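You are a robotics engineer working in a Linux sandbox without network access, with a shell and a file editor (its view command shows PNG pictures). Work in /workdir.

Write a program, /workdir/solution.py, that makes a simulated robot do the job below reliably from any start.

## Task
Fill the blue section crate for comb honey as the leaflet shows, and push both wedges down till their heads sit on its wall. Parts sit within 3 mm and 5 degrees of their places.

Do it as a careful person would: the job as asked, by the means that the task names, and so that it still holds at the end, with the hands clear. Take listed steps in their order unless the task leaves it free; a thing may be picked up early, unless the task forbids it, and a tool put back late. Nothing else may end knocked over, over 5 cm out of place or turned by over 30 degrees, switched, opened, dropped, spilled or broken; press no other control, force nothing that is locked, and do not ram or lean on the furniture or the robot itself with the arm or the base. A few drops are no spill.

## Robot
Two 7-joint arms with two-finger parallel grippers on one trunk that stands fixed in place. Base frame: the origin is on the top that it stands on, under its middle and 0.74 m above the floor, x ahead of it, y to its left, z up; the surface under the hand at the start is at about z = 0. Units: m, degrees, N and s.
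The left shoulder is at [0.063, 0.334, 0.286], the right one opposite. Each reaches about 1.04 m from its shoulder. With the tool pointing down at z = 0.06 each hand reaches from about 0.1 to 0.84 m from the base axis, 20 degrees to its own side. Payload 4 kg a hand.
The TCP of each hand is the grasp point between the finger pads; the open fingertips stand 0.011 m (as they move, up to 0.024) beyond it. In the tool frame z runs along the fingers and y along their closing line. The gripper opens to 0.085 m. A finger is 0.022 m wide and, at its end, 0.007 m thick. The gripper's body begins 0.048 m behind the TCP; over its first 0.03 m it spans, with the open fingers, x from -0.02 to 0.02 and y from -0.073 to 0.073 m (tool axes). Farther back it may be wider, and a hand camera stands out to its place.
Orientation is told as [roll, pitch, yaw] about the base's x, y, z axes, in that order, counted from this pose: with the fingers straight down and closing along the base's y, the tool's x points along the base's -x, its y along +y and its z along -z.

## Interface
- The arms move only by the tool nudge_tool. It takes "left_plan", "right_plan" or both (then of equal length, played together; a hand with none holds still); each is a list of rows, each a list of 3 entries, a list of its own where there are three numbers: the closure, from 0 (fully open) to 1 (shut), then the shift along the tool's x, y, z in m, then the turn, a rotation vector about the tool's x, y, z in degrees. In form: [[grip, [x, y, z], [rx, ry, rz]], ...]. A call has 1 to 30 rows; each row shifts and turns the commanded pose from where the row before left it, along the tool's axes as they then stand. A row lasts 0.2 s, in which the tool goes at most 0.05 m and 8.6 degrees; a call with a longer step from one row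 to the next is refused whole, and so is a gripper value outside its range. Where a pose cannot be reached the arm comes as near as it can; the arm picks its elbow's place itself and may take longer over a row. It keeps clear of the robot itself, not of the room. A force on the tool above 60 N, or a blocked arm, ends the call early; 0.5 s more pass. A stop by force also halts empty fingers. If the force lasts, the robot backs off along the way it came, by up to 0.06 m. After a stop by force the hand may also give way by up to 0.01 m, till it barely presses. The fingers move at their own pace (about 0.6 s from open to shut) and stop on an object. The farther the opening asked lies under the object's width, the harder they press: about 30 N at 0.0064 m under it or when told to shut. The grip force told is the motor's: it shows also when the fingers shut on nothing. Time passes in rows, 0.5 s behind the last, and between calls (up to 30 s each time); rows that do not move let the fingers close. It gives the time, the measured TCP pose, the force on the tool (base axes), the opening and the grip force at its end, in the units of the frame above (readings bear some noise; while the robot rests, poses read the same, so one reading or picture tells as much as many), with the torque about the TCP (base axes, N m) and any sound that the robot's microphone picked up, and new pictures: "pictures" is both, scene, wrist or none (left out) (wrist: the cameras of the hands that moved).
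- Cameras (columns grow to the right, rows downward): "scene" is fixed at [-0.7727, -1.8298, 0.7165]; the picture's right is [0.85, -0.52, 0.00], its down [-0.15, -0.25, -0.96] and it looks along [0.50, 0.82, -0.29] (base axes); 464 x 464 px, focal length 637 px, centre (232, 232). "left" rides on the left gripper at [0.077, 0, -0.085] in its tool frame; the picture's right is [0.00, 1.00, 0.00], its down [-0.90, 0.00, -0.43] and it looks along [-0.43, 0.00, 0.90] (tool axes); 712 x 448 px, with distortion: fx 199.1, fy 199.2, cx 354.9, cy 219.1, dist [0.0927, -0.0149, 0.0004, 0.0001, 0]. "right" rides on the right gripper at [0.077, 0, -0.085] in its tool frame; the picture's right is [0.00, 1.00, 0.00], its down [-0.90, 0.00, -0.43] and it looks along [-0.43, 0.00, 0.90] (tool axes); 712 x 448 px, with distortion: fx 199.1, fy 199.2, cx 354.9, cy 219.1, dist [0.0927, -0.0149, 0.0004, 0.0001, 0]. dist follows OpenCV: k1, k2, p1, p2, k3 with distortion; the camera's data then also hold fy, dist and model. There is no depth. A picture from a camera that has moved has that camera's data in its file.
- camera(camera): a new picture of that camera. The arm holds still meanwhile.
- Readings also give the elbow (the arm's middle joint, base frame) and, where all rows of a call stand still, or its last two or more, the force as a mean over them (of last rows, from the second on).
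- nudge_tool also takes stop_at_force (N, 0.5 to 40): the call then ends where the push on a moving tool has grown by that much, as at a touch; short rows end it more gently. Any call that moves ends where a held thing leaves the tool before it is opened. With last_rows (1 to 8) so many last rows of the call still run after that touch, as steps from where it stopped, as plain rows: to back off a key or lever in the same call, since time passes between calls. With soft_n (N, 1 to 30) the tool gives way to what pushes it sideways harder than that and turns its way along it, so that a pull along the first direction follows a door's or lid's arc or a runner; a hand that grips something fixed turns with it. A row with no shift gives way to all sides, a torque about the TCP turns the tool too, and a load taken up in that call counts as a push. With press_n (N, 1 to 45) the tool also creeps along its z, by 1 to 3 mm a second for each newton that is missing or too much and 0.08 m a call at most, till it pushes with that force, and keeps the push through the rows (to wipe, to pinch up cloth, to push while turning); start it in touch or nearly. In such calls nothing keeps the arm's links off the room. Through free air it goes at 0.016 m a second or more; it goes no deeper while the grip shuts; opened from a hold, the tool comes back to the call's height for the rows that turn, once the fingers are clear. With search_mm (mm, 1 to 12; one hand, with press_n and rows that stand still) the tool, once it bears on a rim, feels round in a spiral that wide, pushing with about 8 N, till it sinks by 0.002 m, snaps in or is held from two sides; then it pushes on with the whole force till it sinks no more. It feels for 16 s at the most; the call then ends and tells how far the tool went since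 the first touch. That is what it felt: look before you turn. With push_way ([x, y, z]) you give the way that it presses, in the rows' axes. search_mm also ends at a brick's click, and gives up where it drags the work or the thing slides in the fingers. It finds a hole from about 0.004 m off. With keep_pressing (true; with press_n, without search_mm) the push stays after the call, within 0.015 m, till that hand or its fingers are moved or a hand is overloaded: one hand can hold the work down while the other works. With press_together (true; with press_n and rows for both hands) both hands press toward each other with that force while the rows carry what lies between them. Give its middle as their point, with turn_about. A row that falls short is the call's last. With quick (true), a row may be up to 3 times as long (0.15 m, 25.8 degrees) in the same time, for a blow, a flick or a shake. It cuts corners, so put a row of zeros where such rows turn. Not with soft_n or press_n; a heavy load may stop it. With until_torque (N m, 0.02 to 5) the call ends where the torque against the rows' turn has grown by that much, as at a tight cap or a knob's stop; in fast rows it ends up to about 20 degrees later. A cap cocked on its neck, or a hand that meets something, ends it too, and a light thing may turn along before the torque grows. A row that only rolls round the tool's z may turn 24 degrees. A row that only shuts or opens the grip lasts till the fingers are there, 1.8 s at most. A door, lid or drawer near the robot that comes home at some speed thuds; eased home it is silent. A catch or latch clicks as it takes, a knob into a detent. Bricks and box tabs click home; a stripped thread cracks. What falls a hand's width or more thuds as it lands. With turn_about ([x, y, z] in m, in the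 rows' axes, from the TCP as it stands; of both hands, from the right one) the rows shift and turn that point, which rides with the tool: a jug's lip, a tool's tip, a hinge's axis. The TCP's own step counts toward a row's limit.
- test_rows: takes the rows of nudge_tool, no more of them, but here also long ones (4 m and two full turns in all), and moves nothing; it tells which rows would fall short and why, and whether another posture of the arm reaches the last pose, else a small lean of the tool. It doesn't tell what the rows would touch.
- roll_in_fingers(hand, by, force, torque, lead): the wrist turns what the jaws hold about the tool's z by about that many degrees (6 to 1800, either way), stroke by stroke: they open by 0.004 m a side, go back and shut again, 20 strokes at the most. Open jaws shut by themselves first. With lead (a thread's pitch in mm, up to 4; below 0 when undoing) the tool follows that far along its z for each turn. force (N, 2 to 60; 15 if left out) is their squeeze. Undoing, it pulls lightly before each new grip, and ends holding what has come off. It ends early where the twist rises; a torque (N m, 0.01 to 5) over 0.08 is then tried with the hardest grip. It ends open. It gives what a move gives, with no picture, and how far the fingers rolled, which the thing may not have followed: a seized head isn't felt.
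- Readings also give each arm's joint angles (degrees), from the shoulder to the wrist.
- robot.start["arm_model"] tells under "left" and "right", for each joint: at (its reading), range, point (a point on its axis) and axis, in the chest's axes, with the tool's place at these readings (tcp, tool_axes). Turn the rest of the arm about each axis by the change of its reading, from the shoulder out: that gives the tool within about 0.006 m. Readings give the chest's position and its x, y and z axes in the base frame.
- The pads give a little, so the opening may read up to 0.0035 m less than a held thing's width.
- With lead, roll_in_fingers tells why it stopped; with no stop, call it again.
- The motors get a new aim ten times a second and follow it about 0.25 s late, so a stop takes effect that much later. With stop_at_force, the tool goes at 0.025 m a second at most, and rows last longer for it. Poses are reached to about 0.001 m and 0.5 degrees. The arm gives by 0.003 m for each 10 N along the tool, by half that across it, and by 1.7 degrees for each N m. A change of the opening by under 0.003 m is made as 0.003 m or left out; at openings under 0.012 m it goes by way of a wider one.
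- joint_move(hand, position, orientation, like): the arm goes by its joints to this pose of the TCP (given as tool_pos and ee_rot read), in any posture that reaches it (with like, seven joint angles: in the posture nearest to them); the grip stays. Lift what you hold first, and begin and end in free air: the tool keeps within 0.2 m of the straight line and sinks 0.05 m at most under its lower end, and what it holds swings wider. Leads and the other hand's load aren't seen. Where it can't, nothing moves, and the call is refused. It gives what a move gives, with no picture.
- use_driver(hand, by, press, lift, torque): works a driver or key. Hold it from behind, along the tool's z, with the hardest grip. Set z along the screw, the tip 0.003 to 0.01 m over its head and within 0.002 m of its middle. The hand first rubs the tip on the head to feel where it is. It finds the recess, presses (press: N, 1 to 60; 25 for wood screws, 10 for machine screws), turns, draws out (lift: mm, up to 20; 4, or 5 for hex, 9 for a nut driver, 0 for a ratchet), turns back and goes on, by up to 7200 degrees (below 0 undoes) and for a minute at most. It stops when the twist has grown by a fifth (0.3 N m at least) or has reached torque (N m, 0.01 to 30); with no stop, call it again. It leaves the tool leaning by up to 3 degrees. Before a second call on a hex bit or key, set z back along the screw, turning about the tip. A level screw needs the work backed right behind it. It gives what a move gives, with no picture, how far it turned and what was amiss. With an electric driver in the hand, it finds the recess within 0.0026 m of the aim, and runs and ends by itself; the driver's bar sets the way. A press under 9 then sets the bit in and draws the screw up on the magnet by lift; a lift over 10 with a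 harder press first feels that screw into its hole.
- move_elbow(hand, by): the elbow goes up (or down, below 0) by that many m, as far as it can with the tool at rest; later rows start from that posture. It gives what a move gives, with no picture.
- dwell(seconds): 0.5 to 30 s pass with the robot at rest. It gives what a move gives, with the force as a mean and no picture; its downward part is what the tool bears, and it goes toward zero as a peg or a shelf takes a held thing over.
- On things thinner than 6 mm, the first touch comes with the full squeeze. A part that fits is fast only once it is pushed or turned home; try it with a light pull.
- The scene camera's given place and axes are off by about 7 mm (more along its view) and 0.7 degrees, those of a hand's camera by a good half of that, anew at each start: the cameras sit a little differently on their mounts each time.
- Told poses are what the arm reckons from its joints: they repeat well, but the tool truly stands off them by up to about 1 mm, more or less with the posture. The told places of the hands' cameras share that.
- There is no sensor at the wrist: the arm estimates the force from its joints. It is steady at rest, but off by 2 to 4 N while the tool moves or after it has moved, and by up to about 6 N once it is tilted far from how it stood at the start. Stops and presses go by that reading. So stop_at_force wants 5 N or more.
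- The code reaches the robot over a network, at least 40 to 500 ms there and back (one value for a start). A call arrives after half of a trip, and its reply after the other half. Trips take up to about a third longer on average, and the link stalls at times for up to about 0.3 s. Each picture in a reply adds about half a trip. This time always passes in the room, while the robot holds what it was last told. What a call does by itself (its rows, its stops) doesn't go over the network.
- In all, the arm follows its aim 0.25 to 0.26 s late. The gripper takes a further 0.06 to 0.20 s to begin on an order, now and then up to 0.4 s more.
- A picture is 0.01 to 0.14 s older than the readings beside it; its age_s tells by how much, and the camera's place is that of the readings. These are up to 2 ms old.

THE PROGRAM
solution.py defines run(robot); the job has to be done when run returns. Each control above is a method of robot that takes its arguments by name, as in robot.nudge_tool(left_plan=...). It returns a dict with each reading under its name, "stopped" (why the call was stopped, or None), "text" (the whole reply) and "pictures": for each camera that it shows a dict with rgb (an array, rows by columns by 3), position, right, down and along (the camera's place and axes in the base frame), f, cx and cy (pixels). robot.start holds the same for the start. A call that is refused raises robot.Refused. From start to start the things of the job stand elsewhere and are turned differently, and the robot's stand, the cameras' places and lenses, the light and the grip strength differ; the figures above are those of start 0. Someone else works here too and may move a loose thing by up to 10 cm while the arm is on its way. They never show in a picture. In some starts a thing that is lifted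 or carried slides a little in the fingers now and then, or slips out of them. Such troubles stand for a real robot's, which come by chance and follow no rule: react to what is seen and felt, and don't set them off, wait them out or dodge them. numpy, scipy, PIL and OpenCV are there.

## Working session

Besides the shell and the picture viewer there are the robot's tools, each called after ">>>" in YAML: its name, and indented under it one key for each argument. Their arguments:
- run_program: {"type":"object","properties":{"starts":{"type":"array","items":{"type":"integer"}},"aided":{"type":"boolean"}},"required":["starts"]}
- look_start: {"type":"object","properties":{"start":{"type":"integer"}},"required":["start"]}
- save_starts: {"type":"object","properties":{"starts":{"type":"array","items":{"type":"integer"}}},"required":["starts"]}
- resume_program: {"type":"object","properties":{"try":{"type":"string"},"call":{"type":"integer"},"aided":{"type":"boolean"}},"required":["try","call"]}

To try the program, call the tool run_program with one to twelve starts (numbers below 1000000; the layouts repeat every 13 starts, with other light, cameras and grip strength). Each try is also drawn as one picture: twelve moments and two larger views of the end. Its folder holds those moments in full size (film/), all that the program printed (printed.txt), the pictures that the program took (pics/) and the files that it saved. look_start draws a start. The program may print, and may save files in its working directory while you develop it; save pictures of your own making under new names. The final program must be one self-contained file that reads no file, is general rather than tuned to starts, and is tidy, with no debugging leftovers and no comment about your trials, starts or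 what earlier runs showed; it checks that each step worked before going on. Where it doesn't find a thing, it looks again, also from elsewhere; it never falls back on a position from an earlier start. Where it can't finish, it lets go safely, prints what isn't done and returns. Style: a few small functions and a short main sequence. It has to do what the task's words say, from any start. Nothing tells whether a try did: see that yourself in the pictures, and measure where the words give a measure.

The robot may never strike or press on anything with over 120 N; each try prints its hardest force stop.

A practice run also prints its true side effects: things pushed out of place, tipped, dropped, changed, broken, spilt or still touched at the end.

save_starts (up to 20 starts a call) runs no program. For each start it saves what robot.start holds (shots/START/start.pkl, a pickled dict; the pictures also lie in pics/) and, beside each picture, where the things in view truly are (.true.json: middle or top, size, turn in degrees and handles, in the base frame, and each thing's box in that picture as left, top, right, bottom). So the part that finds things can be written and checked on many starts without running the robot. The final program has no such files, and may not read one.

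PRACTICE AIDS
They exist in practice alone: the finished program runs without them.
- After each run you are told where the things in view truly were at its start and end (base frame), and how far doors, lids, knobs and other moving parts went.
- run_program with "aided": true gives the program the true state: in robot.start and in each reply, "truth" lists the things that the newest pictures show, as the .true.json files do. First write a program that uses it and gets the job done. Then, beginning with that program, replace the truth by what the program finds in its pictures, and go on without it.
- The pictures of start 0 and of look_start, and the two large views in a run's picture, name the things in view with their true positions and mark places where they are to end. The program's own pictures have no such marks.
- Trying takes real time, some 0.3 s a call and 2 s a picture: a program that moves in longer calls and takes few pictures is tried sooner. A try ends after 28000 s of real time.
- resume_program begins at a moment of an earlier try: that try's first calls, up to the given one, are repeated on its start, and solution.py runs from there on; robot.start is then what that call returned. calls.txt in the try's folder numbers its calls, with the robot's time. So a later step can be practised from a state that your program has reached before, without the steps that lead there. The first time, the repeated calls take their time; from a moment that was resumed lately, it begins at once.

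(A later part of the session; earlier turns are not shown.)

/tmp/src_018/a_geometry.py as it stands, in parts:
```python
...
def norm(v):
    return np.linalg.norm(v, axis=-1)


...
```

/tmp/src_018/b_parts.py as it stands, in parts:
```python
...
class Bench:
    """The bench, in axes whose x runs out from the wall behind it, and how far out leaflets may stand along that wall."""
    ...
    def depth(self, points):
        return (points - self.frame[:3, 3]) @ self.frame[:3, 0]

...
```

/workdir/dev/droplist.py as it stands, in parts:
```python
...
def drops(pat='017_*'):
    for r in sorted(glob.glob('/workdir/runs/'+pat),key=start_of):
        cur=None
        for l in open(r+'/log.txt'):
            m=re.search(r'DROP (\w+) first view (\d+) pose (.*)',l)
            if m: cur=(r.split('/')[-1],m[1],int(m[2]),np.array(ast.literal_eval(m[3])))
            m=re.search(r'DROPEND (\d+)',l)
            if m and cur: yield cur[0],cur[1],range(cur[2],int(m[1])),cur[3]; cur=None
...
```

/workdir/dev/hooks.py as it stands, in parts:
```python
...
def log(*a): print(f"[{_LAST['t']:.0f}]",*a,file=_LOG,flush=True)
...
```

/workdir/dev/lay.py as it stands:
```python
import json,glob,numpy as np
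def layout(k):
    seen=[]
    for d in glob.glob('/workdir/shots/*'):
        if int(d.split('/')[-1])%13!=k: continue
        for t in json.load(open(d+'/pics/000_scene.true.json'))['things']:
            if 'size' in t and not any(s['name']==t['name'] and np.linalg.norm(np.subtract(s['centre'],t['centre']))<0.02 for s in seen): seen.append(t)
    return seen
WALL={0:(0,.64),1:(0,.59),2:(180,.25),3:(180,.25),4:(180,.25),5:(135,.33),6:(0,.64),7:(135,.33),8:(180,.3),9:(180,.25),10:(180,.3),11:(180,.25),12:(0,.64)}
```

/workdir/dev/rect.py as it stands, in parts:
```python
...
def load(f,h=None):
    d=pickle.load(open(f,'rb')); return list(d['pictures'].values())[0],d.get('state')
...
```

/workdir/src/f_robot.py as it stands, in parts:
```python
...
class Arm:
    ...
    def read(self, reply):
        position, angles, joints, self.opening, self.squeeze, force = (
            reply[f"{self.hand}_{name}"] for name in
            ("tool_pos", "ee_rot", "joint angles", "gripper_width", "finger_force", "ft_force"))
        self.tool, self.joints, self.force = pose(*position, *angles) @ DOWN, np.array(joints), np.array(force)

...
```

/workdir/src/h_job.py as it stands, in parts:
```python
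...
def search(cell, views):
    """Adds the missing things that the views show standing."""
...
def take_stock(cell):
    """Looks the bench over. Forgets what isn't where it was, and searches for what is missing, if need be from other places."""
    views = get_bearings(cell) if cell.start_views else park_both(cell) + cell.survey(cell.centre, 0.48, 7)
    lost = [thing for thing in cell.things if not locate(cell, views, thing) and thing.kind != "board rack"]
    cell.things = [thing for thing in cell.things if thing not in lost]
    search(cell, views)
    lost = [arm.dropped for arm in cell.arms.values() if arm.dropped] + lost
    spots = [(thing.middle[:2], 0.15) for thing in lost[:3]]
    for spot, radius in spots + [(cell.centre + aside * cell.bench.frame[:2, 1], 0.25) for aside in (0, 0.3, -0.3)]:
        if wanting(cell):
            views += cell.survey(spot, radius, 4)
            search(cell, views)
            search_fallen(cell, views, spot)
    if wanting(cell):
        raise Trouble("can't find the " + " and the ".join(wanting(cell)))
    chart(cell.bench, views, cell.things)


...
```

```bash
cd /workdir && ls runs/019_start12 | head -20; awk -F'[][]' '$2>=1400 && $2<=1720' runs/019_start12/log.txt | cut -c1-260 | grep -v '  v[0-9]' | head -80
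```

```text
calls.txt
film
film.png
log.txt
pics
printed.txt
solution.py
v000.pkl
v001.pkl
v002.pkl
v003.pkl
v004.pkl
v005.pkl
v006.pkl
v007.pkl
v008.pkl
v009.pkl
v010.pkl
v011.pkl
v012.pkl
[1410]   travel left [75. 34. -0. 94. 33. 35. 88.] off [-0.  0. -1. -0.  1.  1. -1.]
[1411]   misfit 2.4: 1.1 1.0 1.4 0.1 0.3 -0.1
[1413]   feel True off 0.0 -0.3 0.2 -0.1 -0.3 0.1 F [-0.7  0.8  0.4]
[1414]   misfit 1.5: 0.2 0.2 1.2 -0.5 -0.1 -0.1
[1418]   feel True off -0.6 0.1 1.2 0.2 -0.2 0.1 F [ 0.3  0.8 -0.2]
[1420]   misfit 1.4: -0.8 0.4 -1.0 -0.3 0.2 -0.1
[1423]   feel True off 0.3 0.6 -0.6 -0.0 0.1 -0.4 F [ 0.3 -0.1  0.5]
[1424]   misfit 1.1: 0.9 0.0 0.6 0.2 -0.0 0.4
[1427]   grip 28.9 -> 28.8 0.0N
[1429]   feel True off 0.3 -0.2 -0.2 -0.0 0.0 -0.0 F [0.1 1.5 0.1]
[1431] SEATED wedge 0.8 -0.0 -0.2 0.0 0.1 0.3
[1431] PLAN none wedge [ 0.162 -0.562  0.009]
[1431] PLAN drag [ 0.188 -0.563  0.02 ] [-0.108 -0.019  0.   ] right z [ 0.     0.259 -0.966]
[1453]   travel left [-90.  -1.  -0. 102.  -0.  80.   0.] off [18. -1. 18.  1.  0. -0. -0.]
[1454]   grip 0.0 -> 0.0 25.8N
[1459]   travel right [-68.  22.   0. 121.  -7.  51. -17.] off [ 2.  0.  3.  0. -1.  0.  2.]
[1466]   STOP right stopped in row 29 (right hand): the force on the tool changed by as much as was asked; the commanded pose now lies on the row's line, as far along as the tool got tool [ 0.188 -0.57   0.046] F [ 0.8  0.6 -0.2] w 0.0
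[1466]   feel False off -2.0 -0.2 -10.0 0.2 0.0 0.3 F [ 0.8  0.6 -0.2]
[1471]   feel True off -1.3 0.6 0.2 0.0 0.0 0.1 F [ 0.5 -0.6 -0.6]
[1477]   feel True off -0.5 -0.4 1.5 -0.0 0.1 -0.1 F [ 1.3  2.2 -1.5]
[1477] STOCK
[1480]   travel right [-90.  -1.  -0. 102.  -0.  80.  -0.] off [10. -1. 10.  1.  0. -0.  0.]
[1492]   travel left [ 90.   8.  -0. 107.   0.  45.   0.] off [-1.  0. -1. -0.  0.  0. -0.]
[1504]   travel left [-90.  -1.  -0. 102.  -0.  80.   0.] off [16. -1. 16.  1.  0. -0. -0.]
[1506]   travel right [-90. -13.  -0. 126.   0.  47.  -0.] off [ 3.  0.  3. -0.  1.  0. -1.]
[1510]   travel right [-60.  -1.   0. 103.   0.  78.  -0.] off [-3. -0. -3.  0. -0. -0.  1.]
[1515]   travel right [-120.   -1.   -0.  103.   -0.   78.    0.] off [ 9. -0.  9.  0.  0.  0. -0.]
[1521]   travel right [-30.  -1.  -0. 103.  -0.  78.  -0.] off [-31.   1. -30.  -1.  -0.   0.   1.]
[1526]   travel right [ -0.  -1.  -0. 103.  -0.  78.  -0.] off [-44.   1. -43.  -1.  -0.  -0.   1.]
[1532]   travel right [ 30.  -1.   0. 103.   0.  78.  -0.] off [-57.   2. -57.  -1.   1.  -0.   0.]
[1538]   travel right [-90.  -1.  -0. 102.  -0.  80.  -0.] off [10. -0. 10.  0.  0. -0.  0.]
[1541]   travel right [-90.   1.  -0. 111.   0.  68.  -0.] off [10. -0. 11.  0. -0.  0.  1.]
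[1544]   travel right [-90.  -1.  -0. 103.  -0.  78.  -0.] off [11. -0. 11.  0.  0. -0.  0.]
[1547]   travel right [-60.   1.   0. 111.  -0.  68.  -0.] off [-3.  0. -3. -0.  0.  0.  0.]
[1552]   travel right [-120.    1.    0.  111.   -0.   68.    0.] off [29. -1. 30.  1. -0. -0.  1.]
[1556]   travel right [-90.  -1.  -0. 102.  -0.  80.  -0.] off [16. -0. 16.  0.  1.  0. -0.]
[1556] FALLEN wedge v213 [ 0.156 -0.563  0.009] up [-0.033 -0.999 -0.011] low -0.0015
[1556]   stock: crate [ 0.275 -0.476  0.   ] -177 | wedge rack [ 0.049 -0.71  -0.   ] 87 | board rack [ 0.222 -0.698 -0.   ] -63 | wedge [ 0.115 -0.559  0.01 ] -96 TILT 91
[1556] PLAN none wedge [ 0.156 -0.563  0.009]
[1556] PLAN drag [ 0.182 -0.564  0.02 ] [-0.103 -0.038  0.   ] right z [ 0.     0.259 -0.966]
[1569]   grip 0.0 -> 0.0 25.9N
[1571]   travel right [-69.  22.   0. 122.  -7.  51. -16.] off [ 1.  0.  2. -0. -1.  0.  1.]
[1578]   STOP right stopped in row 30 (right hand): the force on the tool changed by as much as was asked; the commanded pose now lies on the row's line, as far along as the tool got tool [ 0.181 -0.571  0.046] F [ 0.1 -0.2 -0.2] w 0.0
[1578]   feel False off -2.6 0.3 -10.0 0.1 -0.1 -0.1 F [ 0.1 -0.2 -0.2]
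[1584]   feel True off -1.4 0.2 1.6 -0.2 0.3 0.1 F [-2.   1.4 -1.3]
[1590]   feel True off 0.1 0.0 -1.7 -0.0 0.2 -0.1 F [-0.2  1.7 -2.2]
[1590] STOCK
[1593]   travel right [-90.  -1.  -0. 102.  -0.  80.  -0.] off [ 6. -0.  6.  0.  0. -0.  0.]
[1605]   travel left [ 90.   8.  -0. 107.   0.  45.   0.] off [-1.  0. -1. -0.  0. -0. -0.]
[1617]   travel left [-90.  -1.  -0. 102.  -0.  80.   0.] off [16. -0. 16.  0.  0.  0. -0.]
[1619]   travel right [-90. -13.  -0. 126.   0.  47.  -0.] off [ 3.  0.  3. -0.  1.  0. -1.]
[1623]   travel right [-60.  -1.   0. 103.   0.  78.  -0.] off [-7.  0. -6. -0. -0.  0.  0.]
[1628]   travel right [-120.   -1.   -0.  103.   -0.   78.    0.] off [ 6. -0.  6. -0.  0.  0. -0.]
[1634]   travel right [-30.  -1.  -0. 103.  -0.  78.  -0.] off [-33.   1. -32.  -1.   0.  -0.   0.]
[1639]   travel right [ -0.  -1.  -0. 103.  -0.  78.  -0.] off [-46.   1. -45.  -1.   0.  -0.   1.]
[1645]   travel right [ 30.  -1.   0. 103.   0.  78.  -0.] off [-59.   1. -58.  -1.   0.  -0.   1.]
[1652]   travel right [-90.  -1.  -0. 102.  -0.  80.  -0.] off [ 8. -0.  8.  0.  0. -0.  0.]
[1655]   travel right [-90.   1.  -0. 111.   0.  68.  -0.] off [ 9. -0.  9.  0. -0. -0.  0.]
[1658]   travel right [-90. -13.  -0. 126.   0.  47.  -0.] off [ 3. -0.  3.  0.  1.  0. -1.]
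[1663]   travel right [-60.   1.   0. 111.  -0.  68.  -0.] off [-3. -0. -3.  0.  0. -0. -0.]
[1668]   travel right [-120.    1.    0.  111.   -0.   68.    0.] off [29. -1. 30.  1. -0. -0.  1.]
[1671]   travel right [-90.  -1.  -0. 102.  -0.  80.  -0.] off [16. -0. 16.  0.  0.  0. -0.]
[1671] FALLEN wedge v226 [ 0.153 -0.563  0.009] up [-0.044 -0.999 -0.013] low -0.0019
[1671]   stock: crate [ 0.275 -0.476  0.001] -177 | wedge rack [ 0.049 -0.71  -0.   ] 87 | board rack [ 0.222 -0.698 -0.   ] -63 | wedge [ 0.112 -0.559  0.01 ] -96 TILT 91
[1671] PLAN none wedge [ 0.153 -0.563  0.009]
[1671] PLAN drag [ 0.179 -0.564  0.019] [ 0.197 -0.035  0.   ] right z [ 0.     0.259 -0.966]
[1685]   grip 0.0 -> 0.0 26.1N
[1687]   travel right [-70.  22.  -0. 122.  -7.  51. -16.] off [ 2. -0.  2.  0. -1. -0.  1.]
[1695]   feel True off 0.8 0.2 -0.3 0.1 -0.1 0.0 F [-0.1  0.3 -1.7]
[1704]   feel True off -1.9 -0.1 -2.1 -0.0 0.0 -0.0 F [ 1.4  1.1 -1. ]
[1710]   feel True off 0.6 0.4 0.6 -0.0 -0.0 -0.1 F [ 0.9  0.5 -0.8]
[1710] STOCK
[1715]   travel right [-90.  -1.  -0. 102.  -0.  80.  -0.] off [ 7. -0.  7.  0. -0.  0.  0.]
```

```bash
cd /workdir && awk -F'[][]' '$2>=940 && $2<=1200' runs/019_start20/log.txt | cut -c1-260 | grep -v '  v[0-9]' | head -60; cat dev/lib.py; cat dev/show.py; cat dev/story.sh
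```

```text
[942]   travel left [ -0.   6.   0. 100.   0.  55.   0.] off [-3. -0. -3.  0.  1. -0. -1.]
[945]   travel left [30. 19.  0. 79.  0. 82.  0.] off [-1.  0. -1. -0.  0.  0. -0.]
[949]   travel left [ 60.  -1.  -0. 103.  -0.  78.   0.] off [-7.  0. -7. -0. -0.  0.  1.]
[955]   travel left [-30.  -1.   0. 102.   0.  80.   0.] off [16. -1. 16.  1.  0. -0. -0.]
[962]   travel right [ 30.   8.   0. 107.  -0.  45.  -0.] off [-3.  0. -3.  0.  1. -0. -1.]
[966]   travel right [ 60.   8.  -0. 107.  -0.  45.  -0.] off [-2.  0. -1. -0.  0.  0. -0.]
[970]   travel right [ 90.   8.  -0. 107.   0.  45.  -0.] off [-0. -0. -0.  0.  0. -0. -0.]
[982]   travel right [-90.  -1.  -0. 102.  -0.  80.  -0.] off [16. -1. 16.  1.  0. -0. -0.]
[985]   travel left [ -0.   1.   0. 111.   0.  68.   0.] off [ 1. -0.  1.  0. -0. -0.  1.]
[988]   travel left [  0.  -1.   0. 103.   0.  78.   0.] off [ 1. -0.  1.  0. -0. -0.  1.]
[991]   travel left [-30.  -1.  -0. 103.  -0.  78.   0.] off [16. -1. 16.  0.  0. -0. -0.]
[995]   travel left [ 30.   1.   0. 111.  -0.  68.   0.] off [-14.   0. -14.  -0.   1.   0.  -0.]
[1000]   travel left [-30.  -1.   0. 102.   0.  80.   0.] off [16. -0. 16.  0.  0. -0.  0.]
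[1000] FALLEN wedge v171 [0.391 0.404 0.011] up [-1.     0.018  0.001] low -0.0015
[1000]   stock: crate [0.45  0.285 0.   ] -120 | wedge rack [ 0.727  0.318 -0.001] 66 | board rack [ 0.7    0.48  -0.001] 55 | wedge [0.353 0.42  0.011] 64 TILT 90
[1000] PLAN none wedge [0.391 0.404 0.011]
[1000] PLAN drag [0.399 0.405 0.023] [-0.071 -0.084  0.   ] left z [-0.    -0.259 -0.966]
[1016]   grip 0.0 -> 0.0 15.3N
[1024]   travel left [-25.  24.  -0. 116. -18.  48. 129.] off [-1.  0. -2. -0.  1. -0. -1.]
[1030]   STOP left stopped in row 30 (left hand): the force on the tool changed by as much as was asked; the commanded pose now lies on the row's line, as far along as the tool got tool [0.4   0.412 0.049] F [-0.4 -1.   1.5] w 0.0
[1030]   feel False off 1.7 -0.5 -9.6 -0.1 0.2 0.2 F [-0.4 -1.   1.5]
[1035]   feel True off -0.3 1.0 -0.6 0.1 0.0 0.2 F [0.2 0.3 0.9]
[1041]   feel True off 0.2 0.9 -0.9 0.0 -0.0 -0.1 F [ 0.1  0.8 -0.2]
[1041] STOCK
[1049]   travel left [-30.  -1.   0. 102.   0.  80.   0.] off [5. 0. 5. 0. 0. 0. 0.]
[1052]   travel left [-30.   6.   0. 100.   0.  55.  -0.] off [ 5. -0.  6.  0. -1. -0.  1.]
[1056]   travel left [ -0.   6.   0. 100.   0.  55.   0.] off [-2. -0. -1.  0.  0. -0.  0.]
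[1060]   travel left [30. 19.  0. 79.  0. 82.  0.] off [-1. -0. -2.  0.  1. -0. -0.]
[1064]   travel left [ 60.  -1.  -0. 103.  -0.  78.   0.] off [-8.  0. -7. -0. -0. -0.  1.]
[1070]   travel left [-30.  -1.   0. 102.   0.  80.   0.] off [15. -0. 15.  0.  0. -0. -0.]
[1076]   travel right [ 30.   8.   0. 107.  -0.  45.  -0.] off [-1. -0. -1.  0.  0. -0. -0.]
[1080]   travel right [ 60.   8.  -0. 107.  -0.  45.  -0.] off [-1.  0. -1. -0.  0.  0. -0.]
[1083]   travel right [ 90.   8.  -0. 107.   0.  45.  -0.] off [-1.  0. -2. -0.  1.  0. -1.]
[1095]   travel right [-90.  -1.  -0. 102.  -0.  80.  -0.] off [13. -0. 13.  0.  0.  0. -0.]
[1099]   travel left [ -0.   1.   0. 111.   0.  68.   0.] off [ 0. -0.  0.  0.  0. -0.  0.]
[1101]   travel left [  0.  -1.   0. 103.   0.  78.   0.] off [ 0. -0.  0.  0.  0. -0.  0.]
[1104]   travel left [-30.  -1.  -0. 103.  -0.  78.   0.] off [15. -1. 15.  1.  0. -0. -0.]
[1108]   travel left [ 30.   1.   0. 111.  -0.  68.   0.] off [-15.   0. -15.  -0.   0.  -0.  -0.]
[1113]   travel left [-30.  -1.   0. 102.   0.  80.   0.] off [15. -1. 15.  1.  1. -0. -0.]
[1113] FALLEN wedge v184 [0.368 0.372 0.008] up [0.006 0.987 0.16 ] low -0.0009
[1113]   stock: crate [0.449 0.283 0.   ] -119 | wedge rack [ 0.726  0.318 -0.001] 66 | board rack [ 0.699  0.479 -0.001] 55 | wedge [0.333 0.393 0.001] 60 TILT 81
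[1113] PLAN none wedge [0.368 0.372 0.008]
[1113] TROUBLE no hand can take the wedge
[1133]   grip 5.0 -> 5.9 0.0N
[1135]   feel True off -0.5 -0.3 -0.2 -0.0 0.1 -0.0 F [ 0.1 -0.3  0.9]
[1137]   feel True off 0.0 -0.0 -0.1 0.0 -0.2 0.0 F [0.6 0.  1.2]
[1138]   feel True off -0.1 0.0 -0.1 -0.0 0.0 -0.0 F [0.1 0.7 1.1]
[1138] STOCK
[1140]   travel left [-30.  -1.   0. 102.   0.  80.   0.] off [15. -1. 15.  1.  1. -0. -0.]
[1144]   travel left [ -0.   6.   0. 100.   0.  55.   0.] off [ 0. -0.  1.  0. -0. -0.  0.]
[1148]   travel left [-30.   6.   0. 100.   0.  55.  -0.] off [ 3. -0.  3.  0. -1. -0.  1.]
[1154]   travel left [30. 19.  0. 79.  0. 82.  0.] off [-1.  0. -1. -0.  0.  0.  0.]
[1157]   travel left [ 60.  -1.  -0. 103.  -0.  78.   0.] off [-7.  0. -6. -0.  0.  0.  0.]
[1163]   travel left [-30.  -1.   0. 102.   0.  80.   0.] off [11. -0. 11.  0.  0.  0. -0.]
[1170]   travel right [ 30.   8.   0. 107.  -0.  45.  -0.] off [-2. -0. -3.  0.  1. -0. -1.]
[1173]   travel right [ 60.   8.  -0. 107.  -0.  45.  -0.] off [-2.  0. -2. -0.  1.  0. -1.]
[1177]   travel right [ 90.   8.  -0. 107.   0.  45.  -0.] off [-1.  0. -1. -0.  0.  0.  0.]
[1189]   travel right [-90.  -1.  -0. 102.  -0.  80.  -0.] off [13. -1. 13.  0.  0. -0. -0.]
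[1189]   stock: crate [0.449 0.282 0.   ] -119 | wedge rack [ 0.728  0.319 -0.001] 66 | board rack [ 0.701  0.48  -0.002] 55 | wedge [0.333 0.393 0.001] 60 TILT 81
[1189] PLAN none wedge [0.368 0.372 0.007]
import glob,pickle,sys,json
sys.path.insert(0,'/workdir/dev')
for f in sorted(glob.glob('/workdir/src/*.py')): exec(compile(open(f).read(),f,'exec'))
from lay import layout,WALL
np.set_printoptions(precision=3,suppress=True,linewidth=200)
from types import SimpleNamespace as NS
K={'section crate':'crate','honey section':'section','slotted separator':'separator','follower board':'follower','wedge':'wedge','wedge rack':'wedge rack','board rack':'board rack'}
def true_things(s):
    return [Thing(K[t['name']],pose(t['centre'][0],t['centre'][1],t['foot_top_z'][0],yaw=t['yaw'])) for t in layout(s%13) if K.get(t['name']) in SHAPES]
def load_run(run,which=None,told=False):
    """views of a run, rebuilt offline"""
    fs=sorted(glob.glob(f'/workdir/runs/{run}/v*.pkl')); cams={}; views=[]
    for i,f in enumerate(fs):
        if i>2 and which is not None and i not in which: continue
        d=pickle.load(open(f,'rb')); n=d['name']
        if n not in cams: cams[n]=Camera(d['picture'],np.eye(4) if n=='scene' else d['arms'][n]['tool'])
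        if which is not None and i not in which: continue
        c=NS(arms={h:NS(camera=cams.get(h),**a) for h,a in d['arms'].items()},scene_camera=cams.get('scene'))
        v=Cell.view(c,n,d['picture']); v.d=d; v.n=i; v.name=n
        if told and n!='scene': v.carrier=told_frame(d['picture'])@inv(cams[n].mount)
        views.append(v)
    return views
def draw(view,things,scale=2,others=(),box=None):
    im=cv2.resize(view.rgb[...,::-1].astype(np.uint8),None,fx=scale,fy=scale,interpolation=cv2.INTER_CUBIC)
    for t in things:
        tr=Trace(view,t,[*things,*others],2)
        if not tr.count: continue
        sure=tr.pull(np.zeros(12),0.5)[1]/tr.weight
        for p,s in zip((tr.pixels+0.5)*scale-0.5,sure): cv2.circle(im,tuple(int(round(x)) for x in p),0 if scale<3 else 1,(0,255,0) if s>0.5 else (255,0,255),-1)
    return im[::-1,::-1].copy() if view.camera.lens.size[0]>500 else im
def tile(ims,cols,out='/tmp/m.png'):
    H=max(i.shape[0] for i in ims);W=max(i.shape[1] for i in ims)
    ims=[np.pad(i,((0,H-i.shape[0]),(0,W-i.shape[1]),(0,0))) for i in ims]
    while len(ims)%cols: ims.append(ims[0]*0)
    cv2.imwrite(out,np.vstack([np.hstack(ims[i:i+cols]) for i in range(0,len(ims),cols)]).astype(np.uint8))
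def mmdeg(v): return np.r_[v[:3]*1000,np.degrees(v[3:])].round(2)
SURVEYS=sorted((g.split('/')[-1] for g in glob.glob('/workdir/runs/009_*')+glob.glob('/workdir/runs/010_*')),key=lambda r:int(r.split('start')[1])%13)
def start_of(run): return int(run.split('start')[1])
def load_view(run,n):
    """one view with the state it was taken in -> view, things, held"""
    import os
    run=glob.glob(f'/workdir/runs/{run}*')[0] if '/' not in run and not os.path.isdir(f'/workdir/runs/{run}') else f'/workdir/runs/{run}'
    d=pickle.load(open(f'{run}/v{n:03d}.pkl','rb')); name=d['name']; a=d['arms'][name]
    cam=Camera(d['picture'],a['tool']); cam.mount=a['mount']; cam.cast=a.get('cast',cam.cast)
    c=NS(arms={h:NS(camera=cam,**x) for h,x in d['arms'].items()})
    v=Cell.view(c,name,d['picture']); v.d=d; v.n=n; v.name=name
    things=[Thing(t[0],t[1],tuple(Thing(*c) for c in t[2]) if len(t)>2 else ()) for t in d['things']]
    return v,things,a['load'] and Thing(a['load'][0],a['tool']@a['load'][1])
# show.py scale cols run:n ...   (state as before the look)
exec(open('/workdir/dev/lib.py').read())
ims=[]
for a in sys.argv[3:]:
    run,ns=a.split(':')
    for n in ns.split(','):
        v,th,held=load_view(run,int(n)); k=float(sys.argv[1])
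        im=draw(v,th+([held] if held else []),k); im=im[:,int(130*k):-int(130*k)].copy(); cv2.putText(im,f'{run}:{n}',(3,14),0,0.5,(255,255,255),1); ims.append(im)
tile(ims,int(sys.argv[2]))
for r in "$@"; do echo "== $r"; grep -E 'PLAN|STOP|TROUBLE|SWING|UNSEATED|DROP|FALLEN|SKIP' runs/$r/log.txt | sed -E 's/PLAN (a|the) //; s/section of the //; s/ grasp \[[^]]*\] z/ z/; s/ x \[.*//; s/STOP (left|right) stopped[^:]*: (.{22}).*/STOP(\2)/; s/ +/ /g; s/\[ /[/g; s/ \]/]/g' | uniq -f1 | cut -c1-130; done
```

```bash
cd /workdir && cat > /tmp/drops.py <<'E'
exec(open('/workdir/dev/lib.py').read())
import re,os
for run in sorted(glob.glob('/workdir/runs/01[789]_*')):
    fs=sorted(glob.glob(run+'/v*.pkl'))
    if len(fs)<30: continue
    b=Bench(*pickle.load(open(fs[25],'rb'))['bench'])
    L=open(run+'/log.txt').read().split('\n')
    for i,l in enumerate(L):
        if 'DROP' in l:
            p=np.array(re.findall(r'\[([^\]]*)\]',l)[1].split(),float); kind=l.split()[2]
            plan=[x for x in L[:i] if 'PLAN' in x][-1]; q=np.array(re.search(r'part \[([^\]]*)\]',plan).group(1).split(),float)
            nxt=next((x for x in L[i:] if 'stock:' in x or "can't find" in x),'')
            fallen=next((x for x in L[i:i+400] if 'FALLEN' in x and 'None' not in x),'')
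            m=re.findall(r'\[([^\]]*)\]',fallen)
            f=np.array(m[1].split(),float) if m and L.index(fallen)<L.index(nxt) else None
            print(run[-11:],l.split()[0],kind,'from depth %.2f'%b.depth(q),'drop depth %.2f z %.2f'%(b.depth(p),p[2]),'LOST' if "can't" in nxt else '', '' if f is None else 'landed depth %.2f dist %.2f z %.3f'%(b.depth(f),norm((f-p)[:2]),f[2]))
E
OMP_NUM_THREADS=1 python /tmp/drops.py
```

```text
Traceback (most recent call last):
  File "/tmp/drops.py", line 10, in <module>
    p=np.array(re.findall(r'\[([^\]]*)\]',l)[1].split(),float); kind=l.split()[2]
ValueError: could not convert string to float: '[-0.6599,'
```

```bash
cd /workdir && sed -i "s/p=np.array(re.findall(r'\\\\\[(\[^\\\\\]\]\*)\\\\\]',l)\[1\].split(),float)/XX/" /tmp/drops.py; python - <<'E'
s=open('/tmp/drops.py').read()
s=s.replace("if 'DROP' in l:","if 'DROP' in l and '[[' not in l and ',' not in l:")
s=s.replace("XX","p=np.array(re.findall(r'\\[([^\\]]*)\\]',l)[1].split(),float)")
open('/tmp/drops.py','w').write(s)
E
OMP_NUM_THREADS=1 python /tmp/drops.py
```

```text
Traceback (most recent call last):
  File "/tmp/drops.py", line 10, in <module>
    p=np.array(re.findall(r'\[([^\]]*)\]',l)[1].split(),float); kind=l.split()[2]
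               ~~~~~~~~~~~~~~~~~~~~~~~~~~~~~^^^
IndexError: list index out of range
```

```bash
cd /workdir && grep -h DROP runs/01[789]_*/log.txt | head -5; sed -i 's/01\[789\]_/01[89]_/' /tmp/drops.py; OMP_NUM_THREADS=1 python /tmp/drops.py
```

```text
[476] DROP section first view 78 pose [[-0.6599, -0.7509, 0.0275, 0.3319], [0.7514, -0.6592, 0.0295, 0.3218], [-0.004, 0.0401, 0.9992, 0.1431], [0.0, 0.0, 0.0, 1.0]]
[533] DROPEND 86
[557] DROP follower first view 88 pose [[0.6441, -0.7649, -0.0001, 0.1537], [0.7649, 0.6441, -0.0028, 0.648], [0.0022, 0.0017, 1.0, 0.1396], [0.0, 0.0, 0.0, 1.0]]
[589] DROPEND 96
[614] DROP wedge first view 98 pose [[-0.9905, -0.1374, -0.0026, 0.1424], [0.1375, -0.9905, -0.0059, 0.5915], [-0.0017, -0.0062, 1.0, 0.1226], [0.0, 0.0, 0.0, 1.0]]
/018_start0 [486] section from depth 0.36 drop depth 0.33 z 0.17  landed depth 0.27 dist 0.06 z 0.057
/018_start0 [944] follower from depth 0.35 drop depth 0.33 z 0.20  
/018_start0 [1122] wedge from depth 0.52 drop depth 0.50 z 0.17  landed depth 0.51 dist 0.07 z 0.018
018_start11 [109] separator from depth 0.48 drop depth 0.52 z 0.17 LOST 
018_start11 [1096] section from depth 0.63 drop depth 0.56 z 0.17  landed depth 0.32 dist 0.28 z 0.054
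/018_start2 [344] section from depth 0.58 drop depth 0.54 z 0.18  landed depth 0.63 dist 0.09 z 0.023
/018_start2 [813] follower from depth 0.37 drop depth 0.46 z 0.20  
/018_start2 [1096] wedge from depth 0.61 drop depth 0.54 z 0.17  landed depth 0.53 dist 0.01 z 0.041
/018_start4 [102] separator from depth 0.42 drop depth 0.45 z 0.16  landed depth 0.45 dist 0.20 z 0.050
/018_start4 [1912] wedge from depth 0.56 drop depth 0.56 z 0.16  
/018_start5 [311] section from depth 0.62 drop depth 0.63 z 0.17  
/018_start5 [520] follower from depth 0.33 drop depth 0.54 z 0.20 LOST 
/018_start5 [956] wedge from depth 0.48 drop depth 0.58 z 0.18  landed depth 0.47 dist 0.11 z 0.010
/018_start6 [113] separator from depth 0.38 drop depth 0.42 z 0.17  landed depth 0.47 dist 0.05 z 0.002
/018_start6 [496] section from depth 0.56 drop depth 0.41 z 0.18  landed depth 0.41 dist 0.01 z 0.136
/018_start6 [1004] wedge from depth 0.54 drop depth 0.48 z 0.17  
/018_start8 [276] section from depth 0.30 drop depth 0.38 z 0.18  
/018_start8 [717] follower from depth 0.38 drop depth 0.49 z 0.21  landed depth 0.50 dist 0.16 z 0.107
/018_start8 [968] wedge from depth 0.63 drop depth 0.62 z 0.17  landed depth 0.58 dist 0.04 z 0.009
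/018_start9 [356] section from depth 0.60 drop depth 0.59 z 0.20  landed depth 0.58 dist 0.00 z 0.167
/018_start9 [654] follower from depth 0.36 drop depth 0.38 z 0.20  
/018_start9 [1138] wedge from depth 0.51 drop depth 0.50 z 0.17  landed depth 0.46 dist 0.08 z 0.012
/019_start1 [137] separator from depth 0.41 drop depth 0.43 z 0.21  landed depth 0.42 dist 0.04 z 0.078
/019_start1 [688] section from depth 0.56 drop depth 0.53 z 0.20  landed depth 0.51 dist 0.10 z 0.057
019_start10 [114] separator from depth 0.40 drop depth 0.49 z 0.16  landed depth 0.48 dist 0.04 z 0.078
019_start10 [508] section from depth 0.51 drop depth 0.51 z 0.18  landed depth 0.56 dist 0.05 z 0.057
019_start10 [1183] wedge from depth 0.55 drop depth 0.55 z 0.16  landed depth 0.49 dist 0.06 z 0.012
019_start11 [394] section from depth 0.63 drop depth 0.56 z 0.17 LOST 
019_start11 [1182] follower from depth 0.43 drop depth 0.54 z 0.20  
019_start11 [1405] wedge from depth 0.59 drop depth 0.57 z 0.18  landed depth 0.51 dist 0.07 z 0.011
019_start12 [372] section from depth 0.61 drop depth 0.57 z 0.17 LOST 
019_start12 [1268] wedge from depth 0.59 drop depth 0.46 z 0.17  landed depth 0.48 dist 0.08 z 0.009
019_start12 [1861] wedge from depth 0.60 drop depth 0.44 z 0.16  landed depth 0.48 dist 0.07 z 0.112
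019_start20 [192] separator from depth 0.46 drop depth 0.50 z 0.17  landed depth 0.52 dist 0.02 z 0.032
019_start20 [393] section from depth 0.58 drop depth 0.59 z 0.19  
019_start20 [923] wedge from depth 0.58 drop depth 0.24 z 0.17  landed depth 0.27 dist 0.04 z 0.011
/019_start3 [103] separator from depth 0.47 drop depth 0.48 z 0.16  landed depth 0.51 dist 0.04 z 0.044
/019_start3 [575] section from depth 0.61 drop depth 0.55 z 0.17  
/019_start3 [946] wedge from depth 0.61 drop depth 0.58 z 0.16  landed depth 0.52 dist 0.06 z 0.010
/019_start4 [185] section from depth 0.45 drop depth 0.47 z 0.17  
/019_start4 [746] wedge from depth 0.60 drop depth 0.58 z 0.18  landed depth 0.55 dist 0.03 z 0.011
/019_start4 [956] wedge from depth 0.59 drop depth 0.54 z 0.12  landed depth 0.52 dist 0.03 z 0.013
/019_start5 [390] section from depth 0.40 drop depth 0.41 z 0.17  landed depth 0.29 dist 0.12 z 0.023
/019_start5 [661] follower from depth 0.33 drop depth 0.57 z 0.20  
/019_start5 [942] wedge from depth 0.49 drop depth 0.61 z 0.18 LOST 
/019_start9 [117] separator from depth 0.41 drop depth 0.49 z 0.16  landed depth 0.49 dist 0.00 z 0.086
/019_start9 [1019] wedge from depth 0.51 drop depth 0.54 z 0.16  landed depth 0.52 dist 0.68 z 0.156
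```

```bash
cd /workdir && grep -nE 'PLAN|STOCK|stock:|TROUBLE|DROP|FALLEN|SKIP|SEATED' runs/019_start4/log.txt | cut -c1-330 | sed -E 's/ +/ /g' | head -70
```

```text
1:[0] STOCK
15:[69] stock: crate [ 0.207 -0.338 0.001] 93 | section [ 0.067 -0.468 0. ] 73 | section [ 0.373 -0.551 0. ] 75 | section [ 0.362 -0.285 0.001] 137 | section [ 0.21 -0.563 0. ] 4 | separator [ 0.18 -0.062 0.011] 71 | follower [ 0.133 -0.046 0.011] 71 | wedge rack [ 0.34 -0.077 0.001] 58 | wedge [ 0.319 -0.106 
16:[69] PLAN the separator [0. 0.011 0.013] w3 left effort 7.1 part [ 0.18 -0.062 0.011] grasp [0.085 0. 0.071] z [ 0. 0. -1.] x [-1. 0. 0.] real 106 cpu 12 MB 319
75:[136] SEATED separator 0.0 -0.2 0.8 0.0 -0.1 -0.0
76:[136] PLAN a section of the back row [0.054 0.037 0.005] w48 right effort 11.0 part [ 0.21 -0.563 0. ] grasp [0.053 0. 0.11 ] z [-0.5 0. -0.866] x [-0.866 0. 0.5 ] real 246 cpu 33 MB 319
89:[185] DROP section [ 0.229 -0.534 0.167]
91:[188] TROUBLE the section slipped out
94:[191] STOCK
105:[257] stock: crate [ 0.207 -0.338 0.001] 92 | section [ 0.067 -0.468 0. ] 73 | section [ 0.373 -0.551 0. ] 76 | section [ 0.362 -0.285 0. ] 137 | follower [ 0.132 -0.045 0.01 ] 71 | wedge rack [ 0.339 -0.077 0. ] 58 | wedge [ 0.319 -0.106 0.011] 58 | wedge [ 0.356 -0.046 0.01 ] 58 | board rack [ 0.156 -0.05
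106:[257] PLAN a section of the back row [0.054 0.037 0.005] w48 right effort 12.0 part [-0.05 -0.502 0.018] grasp [-0.053 0. 0.11 ] z [ 0.5 0. -0.866] x [ 0.866 -0. 0.5 ] real 427 cpu 57 MB 391
116:[289] TROUBLE the section isn't where it was
119:[293] STOCK
130:[354] stock: crate [ 0.206 -0.337 0.001] 93 | section [ 0.067 -0.468 -0. ] 73 | section [ 0.373 -0.551 -0. ] 76 | section [ 0.362 -0.285 0. ] 137 | follower [ 0.132 -0.045 0.01 ] 71 | wedge rack [ 0.339 -0.077 0.001] 58 | wedge [ 0.319 -0.106 0.01 ] 58 | wedge [ 0.356 -0.046 0.01 ] 58 | board rack [ 0.156 -0.05
131:[354] PLAN a section of the back row [0.054 0.037 0.005] w48 right effort 12.8 part [-0.049 -0.502 0.019] grasp [-0.055 0. 0.109] z [ 0.643 0. -0.766] x [-0.766 0. -0.643] real 555 cpu 78 MB 391
141:[379] TROUBLE the section isn't where it was
144:[383] SKIP a section of the back row
145:[383] STOCK
156:[439] stock: crate [ 0.206 -0.337 0.001] 93 | section [ 0.067 -0.468 -0. ] 73 | section [ 0.373 -0.551 -0. ] 76 | section [ 0.362 -0.284 0. ] 137 | follower [ 0.132 -0.045 0.011] 71 | wedge rack [ 0.339 -0.077 0.001] 58 | wedge [ 0.319 -0.106 0.01 ] 58 | wedge [ 0.356 -0.046 0.01 ] 59 | board rack [ 0.156 -0.05
157:[439] PLAN a section of the back row [0.054 0.037 0.005] w48 right effort 10.7 part [ 0.373 -0.551 -0. ] grasp [0.053 0. 0.11 ] z [-0.5 0. -0.866] x [-0.866 0. 0.5 ] real 674 cpu 92 MB 391
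216:[516] SEATED section 0.5 -0.4 -0.3 0.1 -0.1 -0.1
217:[516] PLAN a section of the front row [-0.054 -0.015 0.005] w48 right effort 6.1 part [ 0.067 -0.468 -0. ] grasp [-0.01 0. 0.11] z [ 0.5 0. -0.866] x [-0.866 0. -0.5 ] real 791 cpu 99 MB 391
277:[589] SEATED section -0.3 0.0 -0.3 -0.0 -0.0 -0.1
278:[589] PLAN a section of the front row [ 0.054 -0.015 0.005] w48 left effort 4.0 part [ 0.362 -0.284 0. ] grasp [0.004 0. 0.109] z [-0.174 0. -0.985] x [-0.985 0. 0.174] real 914 cpu 105 MB 391
338:[647] SEATED section -1.1 0.0 -0.7 -0.0 0.0 0.0
339:[647] PLAN the follower [ 0. -0.044 0.005] w10 left effort 2.9 part [ 0.132 -0.045 0.011] grasp [0.004 0. 0.136] z [-0.174 0. -0.985] x [-0.985 0. 0.174] real 1018 cpu 109 MB 391
399:[707] SEATED follower -0.3 0.1 -0.1 -0.0 0.1 -0.1
400:[707] PLAN a wedge [-0.065 -0.06 0.023] w24 right effort 2.9 part [ 0.356 -0.046 0.01 ] grasp [-0. -0.004 0.081] z [ 0. 0.174 -0.985] x [-0. -0.985 -0.174] real 1107 cpu 113 MB 391
413:[746] DROP wedge [ 0.336 -0.245 0.176]
415:[749] TROUBLE the wedge slipped out
418:[752] STOCK
435:[854] FALLEN wedge v137 [ 0.312 -0.252 0.011] up [-0.006 -1. -0.007] low 0.0007
436:[854] stock: crate [ 0.207 -0.338 0.001] 92 | wedge rack [ 0.339 -0.077 0.001] 58 | wedge [ 0.319 -0.106 0.01 ] 58 | board rack [ 0.155 -0.053 -0. ] 71 | wedge [ 0.353 -0.254 0.011] 87 TILT 90
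437:[854] PLAN a wedge [ 0.065 -0.06 0.023] w24 left effort 0.4 part [ 0.319 -0.106 0.01 ] grasp [0. 0. 0.08] z [ 0. 0. -1.] x [-0. -1. 0.] real 1268 cpu 122 MB 480
482:[908] SEATED wedge 0.1 1.2 -0.9 0.0 0.1 0.0
483:[908] PLAN a stop [ 0.486 -0.129 0.009] w24 right effort 2.4 part [ 0.353 -0.254 0.011] grasp [ 0. -0.022 0.018] z [-0. 0.985 0.174] x [ 0. 0.174 -0.985] real 1362 cpu 139 MB 480
496:[956] DROP wedge [0.296 0.021 0.123]
498:[959] TROUBLE the wedge slipped out
501:[965] STOCK
518:[1070] FALLEN wedge v164 [0.278 0.044 0.013] up [-1. -0.005 -0.005] low 0.0010
519:[1070] stock: crate [ 0.207 -0.338 0.001] 92 | wedge rack [ 0.339 -0.078 0.001] 58 | board rack [ 0.155 -0.053 -0. ] 71 | wedge [0.272 0.084 0.013] 148 TILT 90
520:[1070] PLAN a wedge [-0.065 -0.06 0.023] w20 right effort 18.0 part [0.272 0.084 0.013] grasp [-0.022 0. 0.082] z [ 0.94 0. -0.342] x [-0.342 0. -0.94 ] real 1551 cpu 146 MB 486
588:[1139] SEATED wedge -0.0 0.4 -0.5 0.0 0.1 0.4
```

```bash
cd /workdir && sed -n '575,640p' runs/019_start4/log.txt | cut -c1-240; sed -n '94,116p' runs/019_start4/log.txt | cut -c1-200; cat runs/019_start4/printed.txt
```

```text
[1131]   v173+ wed 0.44 at -93.4 -58.7 51.4 0.2 21.1 -0.2 moved 7.9 -0.1 1.8 0.0 -4.8 0.0 | cra 0.72 
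[1131]   v173+ wed 0.43 at -98.4 -58.7 51.3 0.2 27.9 -0.1 moved 0.5 -0.0 5.7 0.0 2.0 0.1 | cra 0.73 
[1131]   v173+ wed 0.44 at -41.9 -59.7 59.7 -0.4 -22.6 0.0 moved -10.2 -0.1 2.7 -0.0 3.4 -0.0 | cra 0.71 
[1131]   v173+ wed 0.40 at -38.9 -59.7 55.5 -0.4 -23.8 -0.0 moved -6.2 -0.2 3.9 -0.1 2.3 -0.1 | cra 0.72 
[1131]   v173+ wed 0.39 at -109.3 -58.2 61.9 0.0 35.3 -0.1 moved 4.7 0.1 5.5 -0.2 -2.6 0.0 | cra 0.72 
[1131]   v173+ wed 0.35 at -113.1 -58.4 54.8 0.5 42.0 -0.4 moved 1.9 -0.0 3.2 0.2 4.1 -0.0 | cra 0.73 
[1131]   v173+ wed 0.41 at -24.9 -60.1 65.2 -0.6 -34.9 0.1 moved -9.3 -0.3 -1.6 -0.1 3.2 -0.0 | cra 0.69 
[1131]   v173+ wed 0.42 at -26.3 -60.0 64.8 -0.6 -37.5 0.1 moved -6.4 -0.3 4.5 -0.1 0.5 0.1 | cra 0.70 
[1131]   misfit 0.9: -0.3 -0.3 0.8 -0.1 0.0 -0.0
[1135]   grip 24.9 -> 24.8 0.0N
[1137]   feel True off 0.0 -0.1 -0.1 -0.1 -0.0 -0.0 F [-3.3 -0.1  0.1]
[1139]   v175+ wed 0.78 at -65.0 -59.1 22.5 0.0 0.1 0.4 moved 0.2 0.6 -0.6 -0.0 0.0 0.2 | cra 0.69 
[1139]   v175+ wed 0.77 at -65.1 -59.1 22.5 0.0 0.1 0.4 moved 0.2 0.6 -0.5 -0.0 0.0 0.2 | cra 0.69 
[1139] SEATED wedge -0.0 0.4 -0.5 0.0 0.1 0.4
[191] STOCK
[201]   travel right [-90.  -1.  -0. 102.  -0.  80.  -0.] off [16. -1. 15.  1.  1. -0. -1.]
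[213]   travel left [ 90.   8.  -0. 107.   0.  45.   0.] off [-2. -0. -2.  0.  0. -0. -0.]
[224]   travel left [-90.  -1.  -0. 102.  -0.  80.   0.] off [17. -1. 17.  1.  1. -0. -1.]
[226]   travel right [-60.   1.   0. 111.  -0.  68.  -0.] off [ 1. -0.  2.  0. -0. -0.  0.]
[229]   travel right [-90.   1.  -0. 111.   0.  68.  -0.] off [17. -0. 18.  0. -0.  0.  1.]
[233]   travel right [-30.   1.  -0. 111.   0.  68.  -0.] off [-10.   0. -10.  -0.   0.   0.  -0.]
[237]   travel right [ -0.  -1.  -0. 103.  -0.  78.  -0.] off [-24.   1. -23.  -1.  -0.   0.   1.]
[241]   travel right [ 30.  -1.   0. 103.   0.  78.  -0.] off [-38.   1. -37.  -1.   0.  -0.   0.]
[246]   travel right [ 60.   1.  -0. 111.   0.  68.  -0.] off [-4.  0. -4. -0.  0.  0.  0.]
[257]   travel right [-90.  -1.  -0. 102.  -0.  80.  -0.] off [ 3. -0.  3.  0.  0. -0.  0.]
[257]   stock: crate [ 0.207 -0.338  0.001] 92 | section [ 0.067 -0.468  0.   ] 73 | section [ 0.373 -0.551  0.   ] 76 | section [ 0.362 -0.285  0.   ] 137 | follower [ 0.132 -0.045  0.01 ] 71 | wedge
[257] PLAN a section of the back row [0.054 0.037 0.005] w48 right effort 12.0 part [-0.05  -0.502  0.018] grasp [-0.053  0.     0.11 ] z [ 0.5    0.    -0.866] x [ 0.866 -0.     0.5  ] real 427 cpu 5
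[280]   grip 59.0 -> 59.2 0.1N
[288]   travel right [ -79.   19.    0.  113.   20.   81. -138.] off [ 4.  0.  5.  0. -1. -1.  2.]
[289]   v39 sec 0.22 moved -1.0 -0.9 -0.0 -0.0 0.0 -0.4
[289]   v39 sec 0.29 moved -2.3 -6.2 -1.0 0.7 -1.1 5.7
[289]   v39 sec 0.22 moved -7.3 -9.8 -1.2 -0.4 0.6 -3.4
[289]   v39 sec 0.36 moved -3.3 -0.7 0.2 1.8 -3.0 15.6
[289]   v39 sec 0.38 moved 12.2 -4.8 -2.6 0.5 -0.9 4.6
[289]   v39 sec 0.29 moved 5.9 -6.2 -1.9 0.5 -0.9 4.6
[289]   v39 sec 0.30 moved -2.4 -3.2 -6.2 2.4 -1.4 5.4
[289] TROUBLE the section isn't where it was
Trouble: the section slipped out
Trouble: the section isn't where it was
Trouble: the section isn't where it was
skip a section of the back row
Trouble: the wedge slipped out
Trouble: the wedge slipped out
end, skipped 1
```

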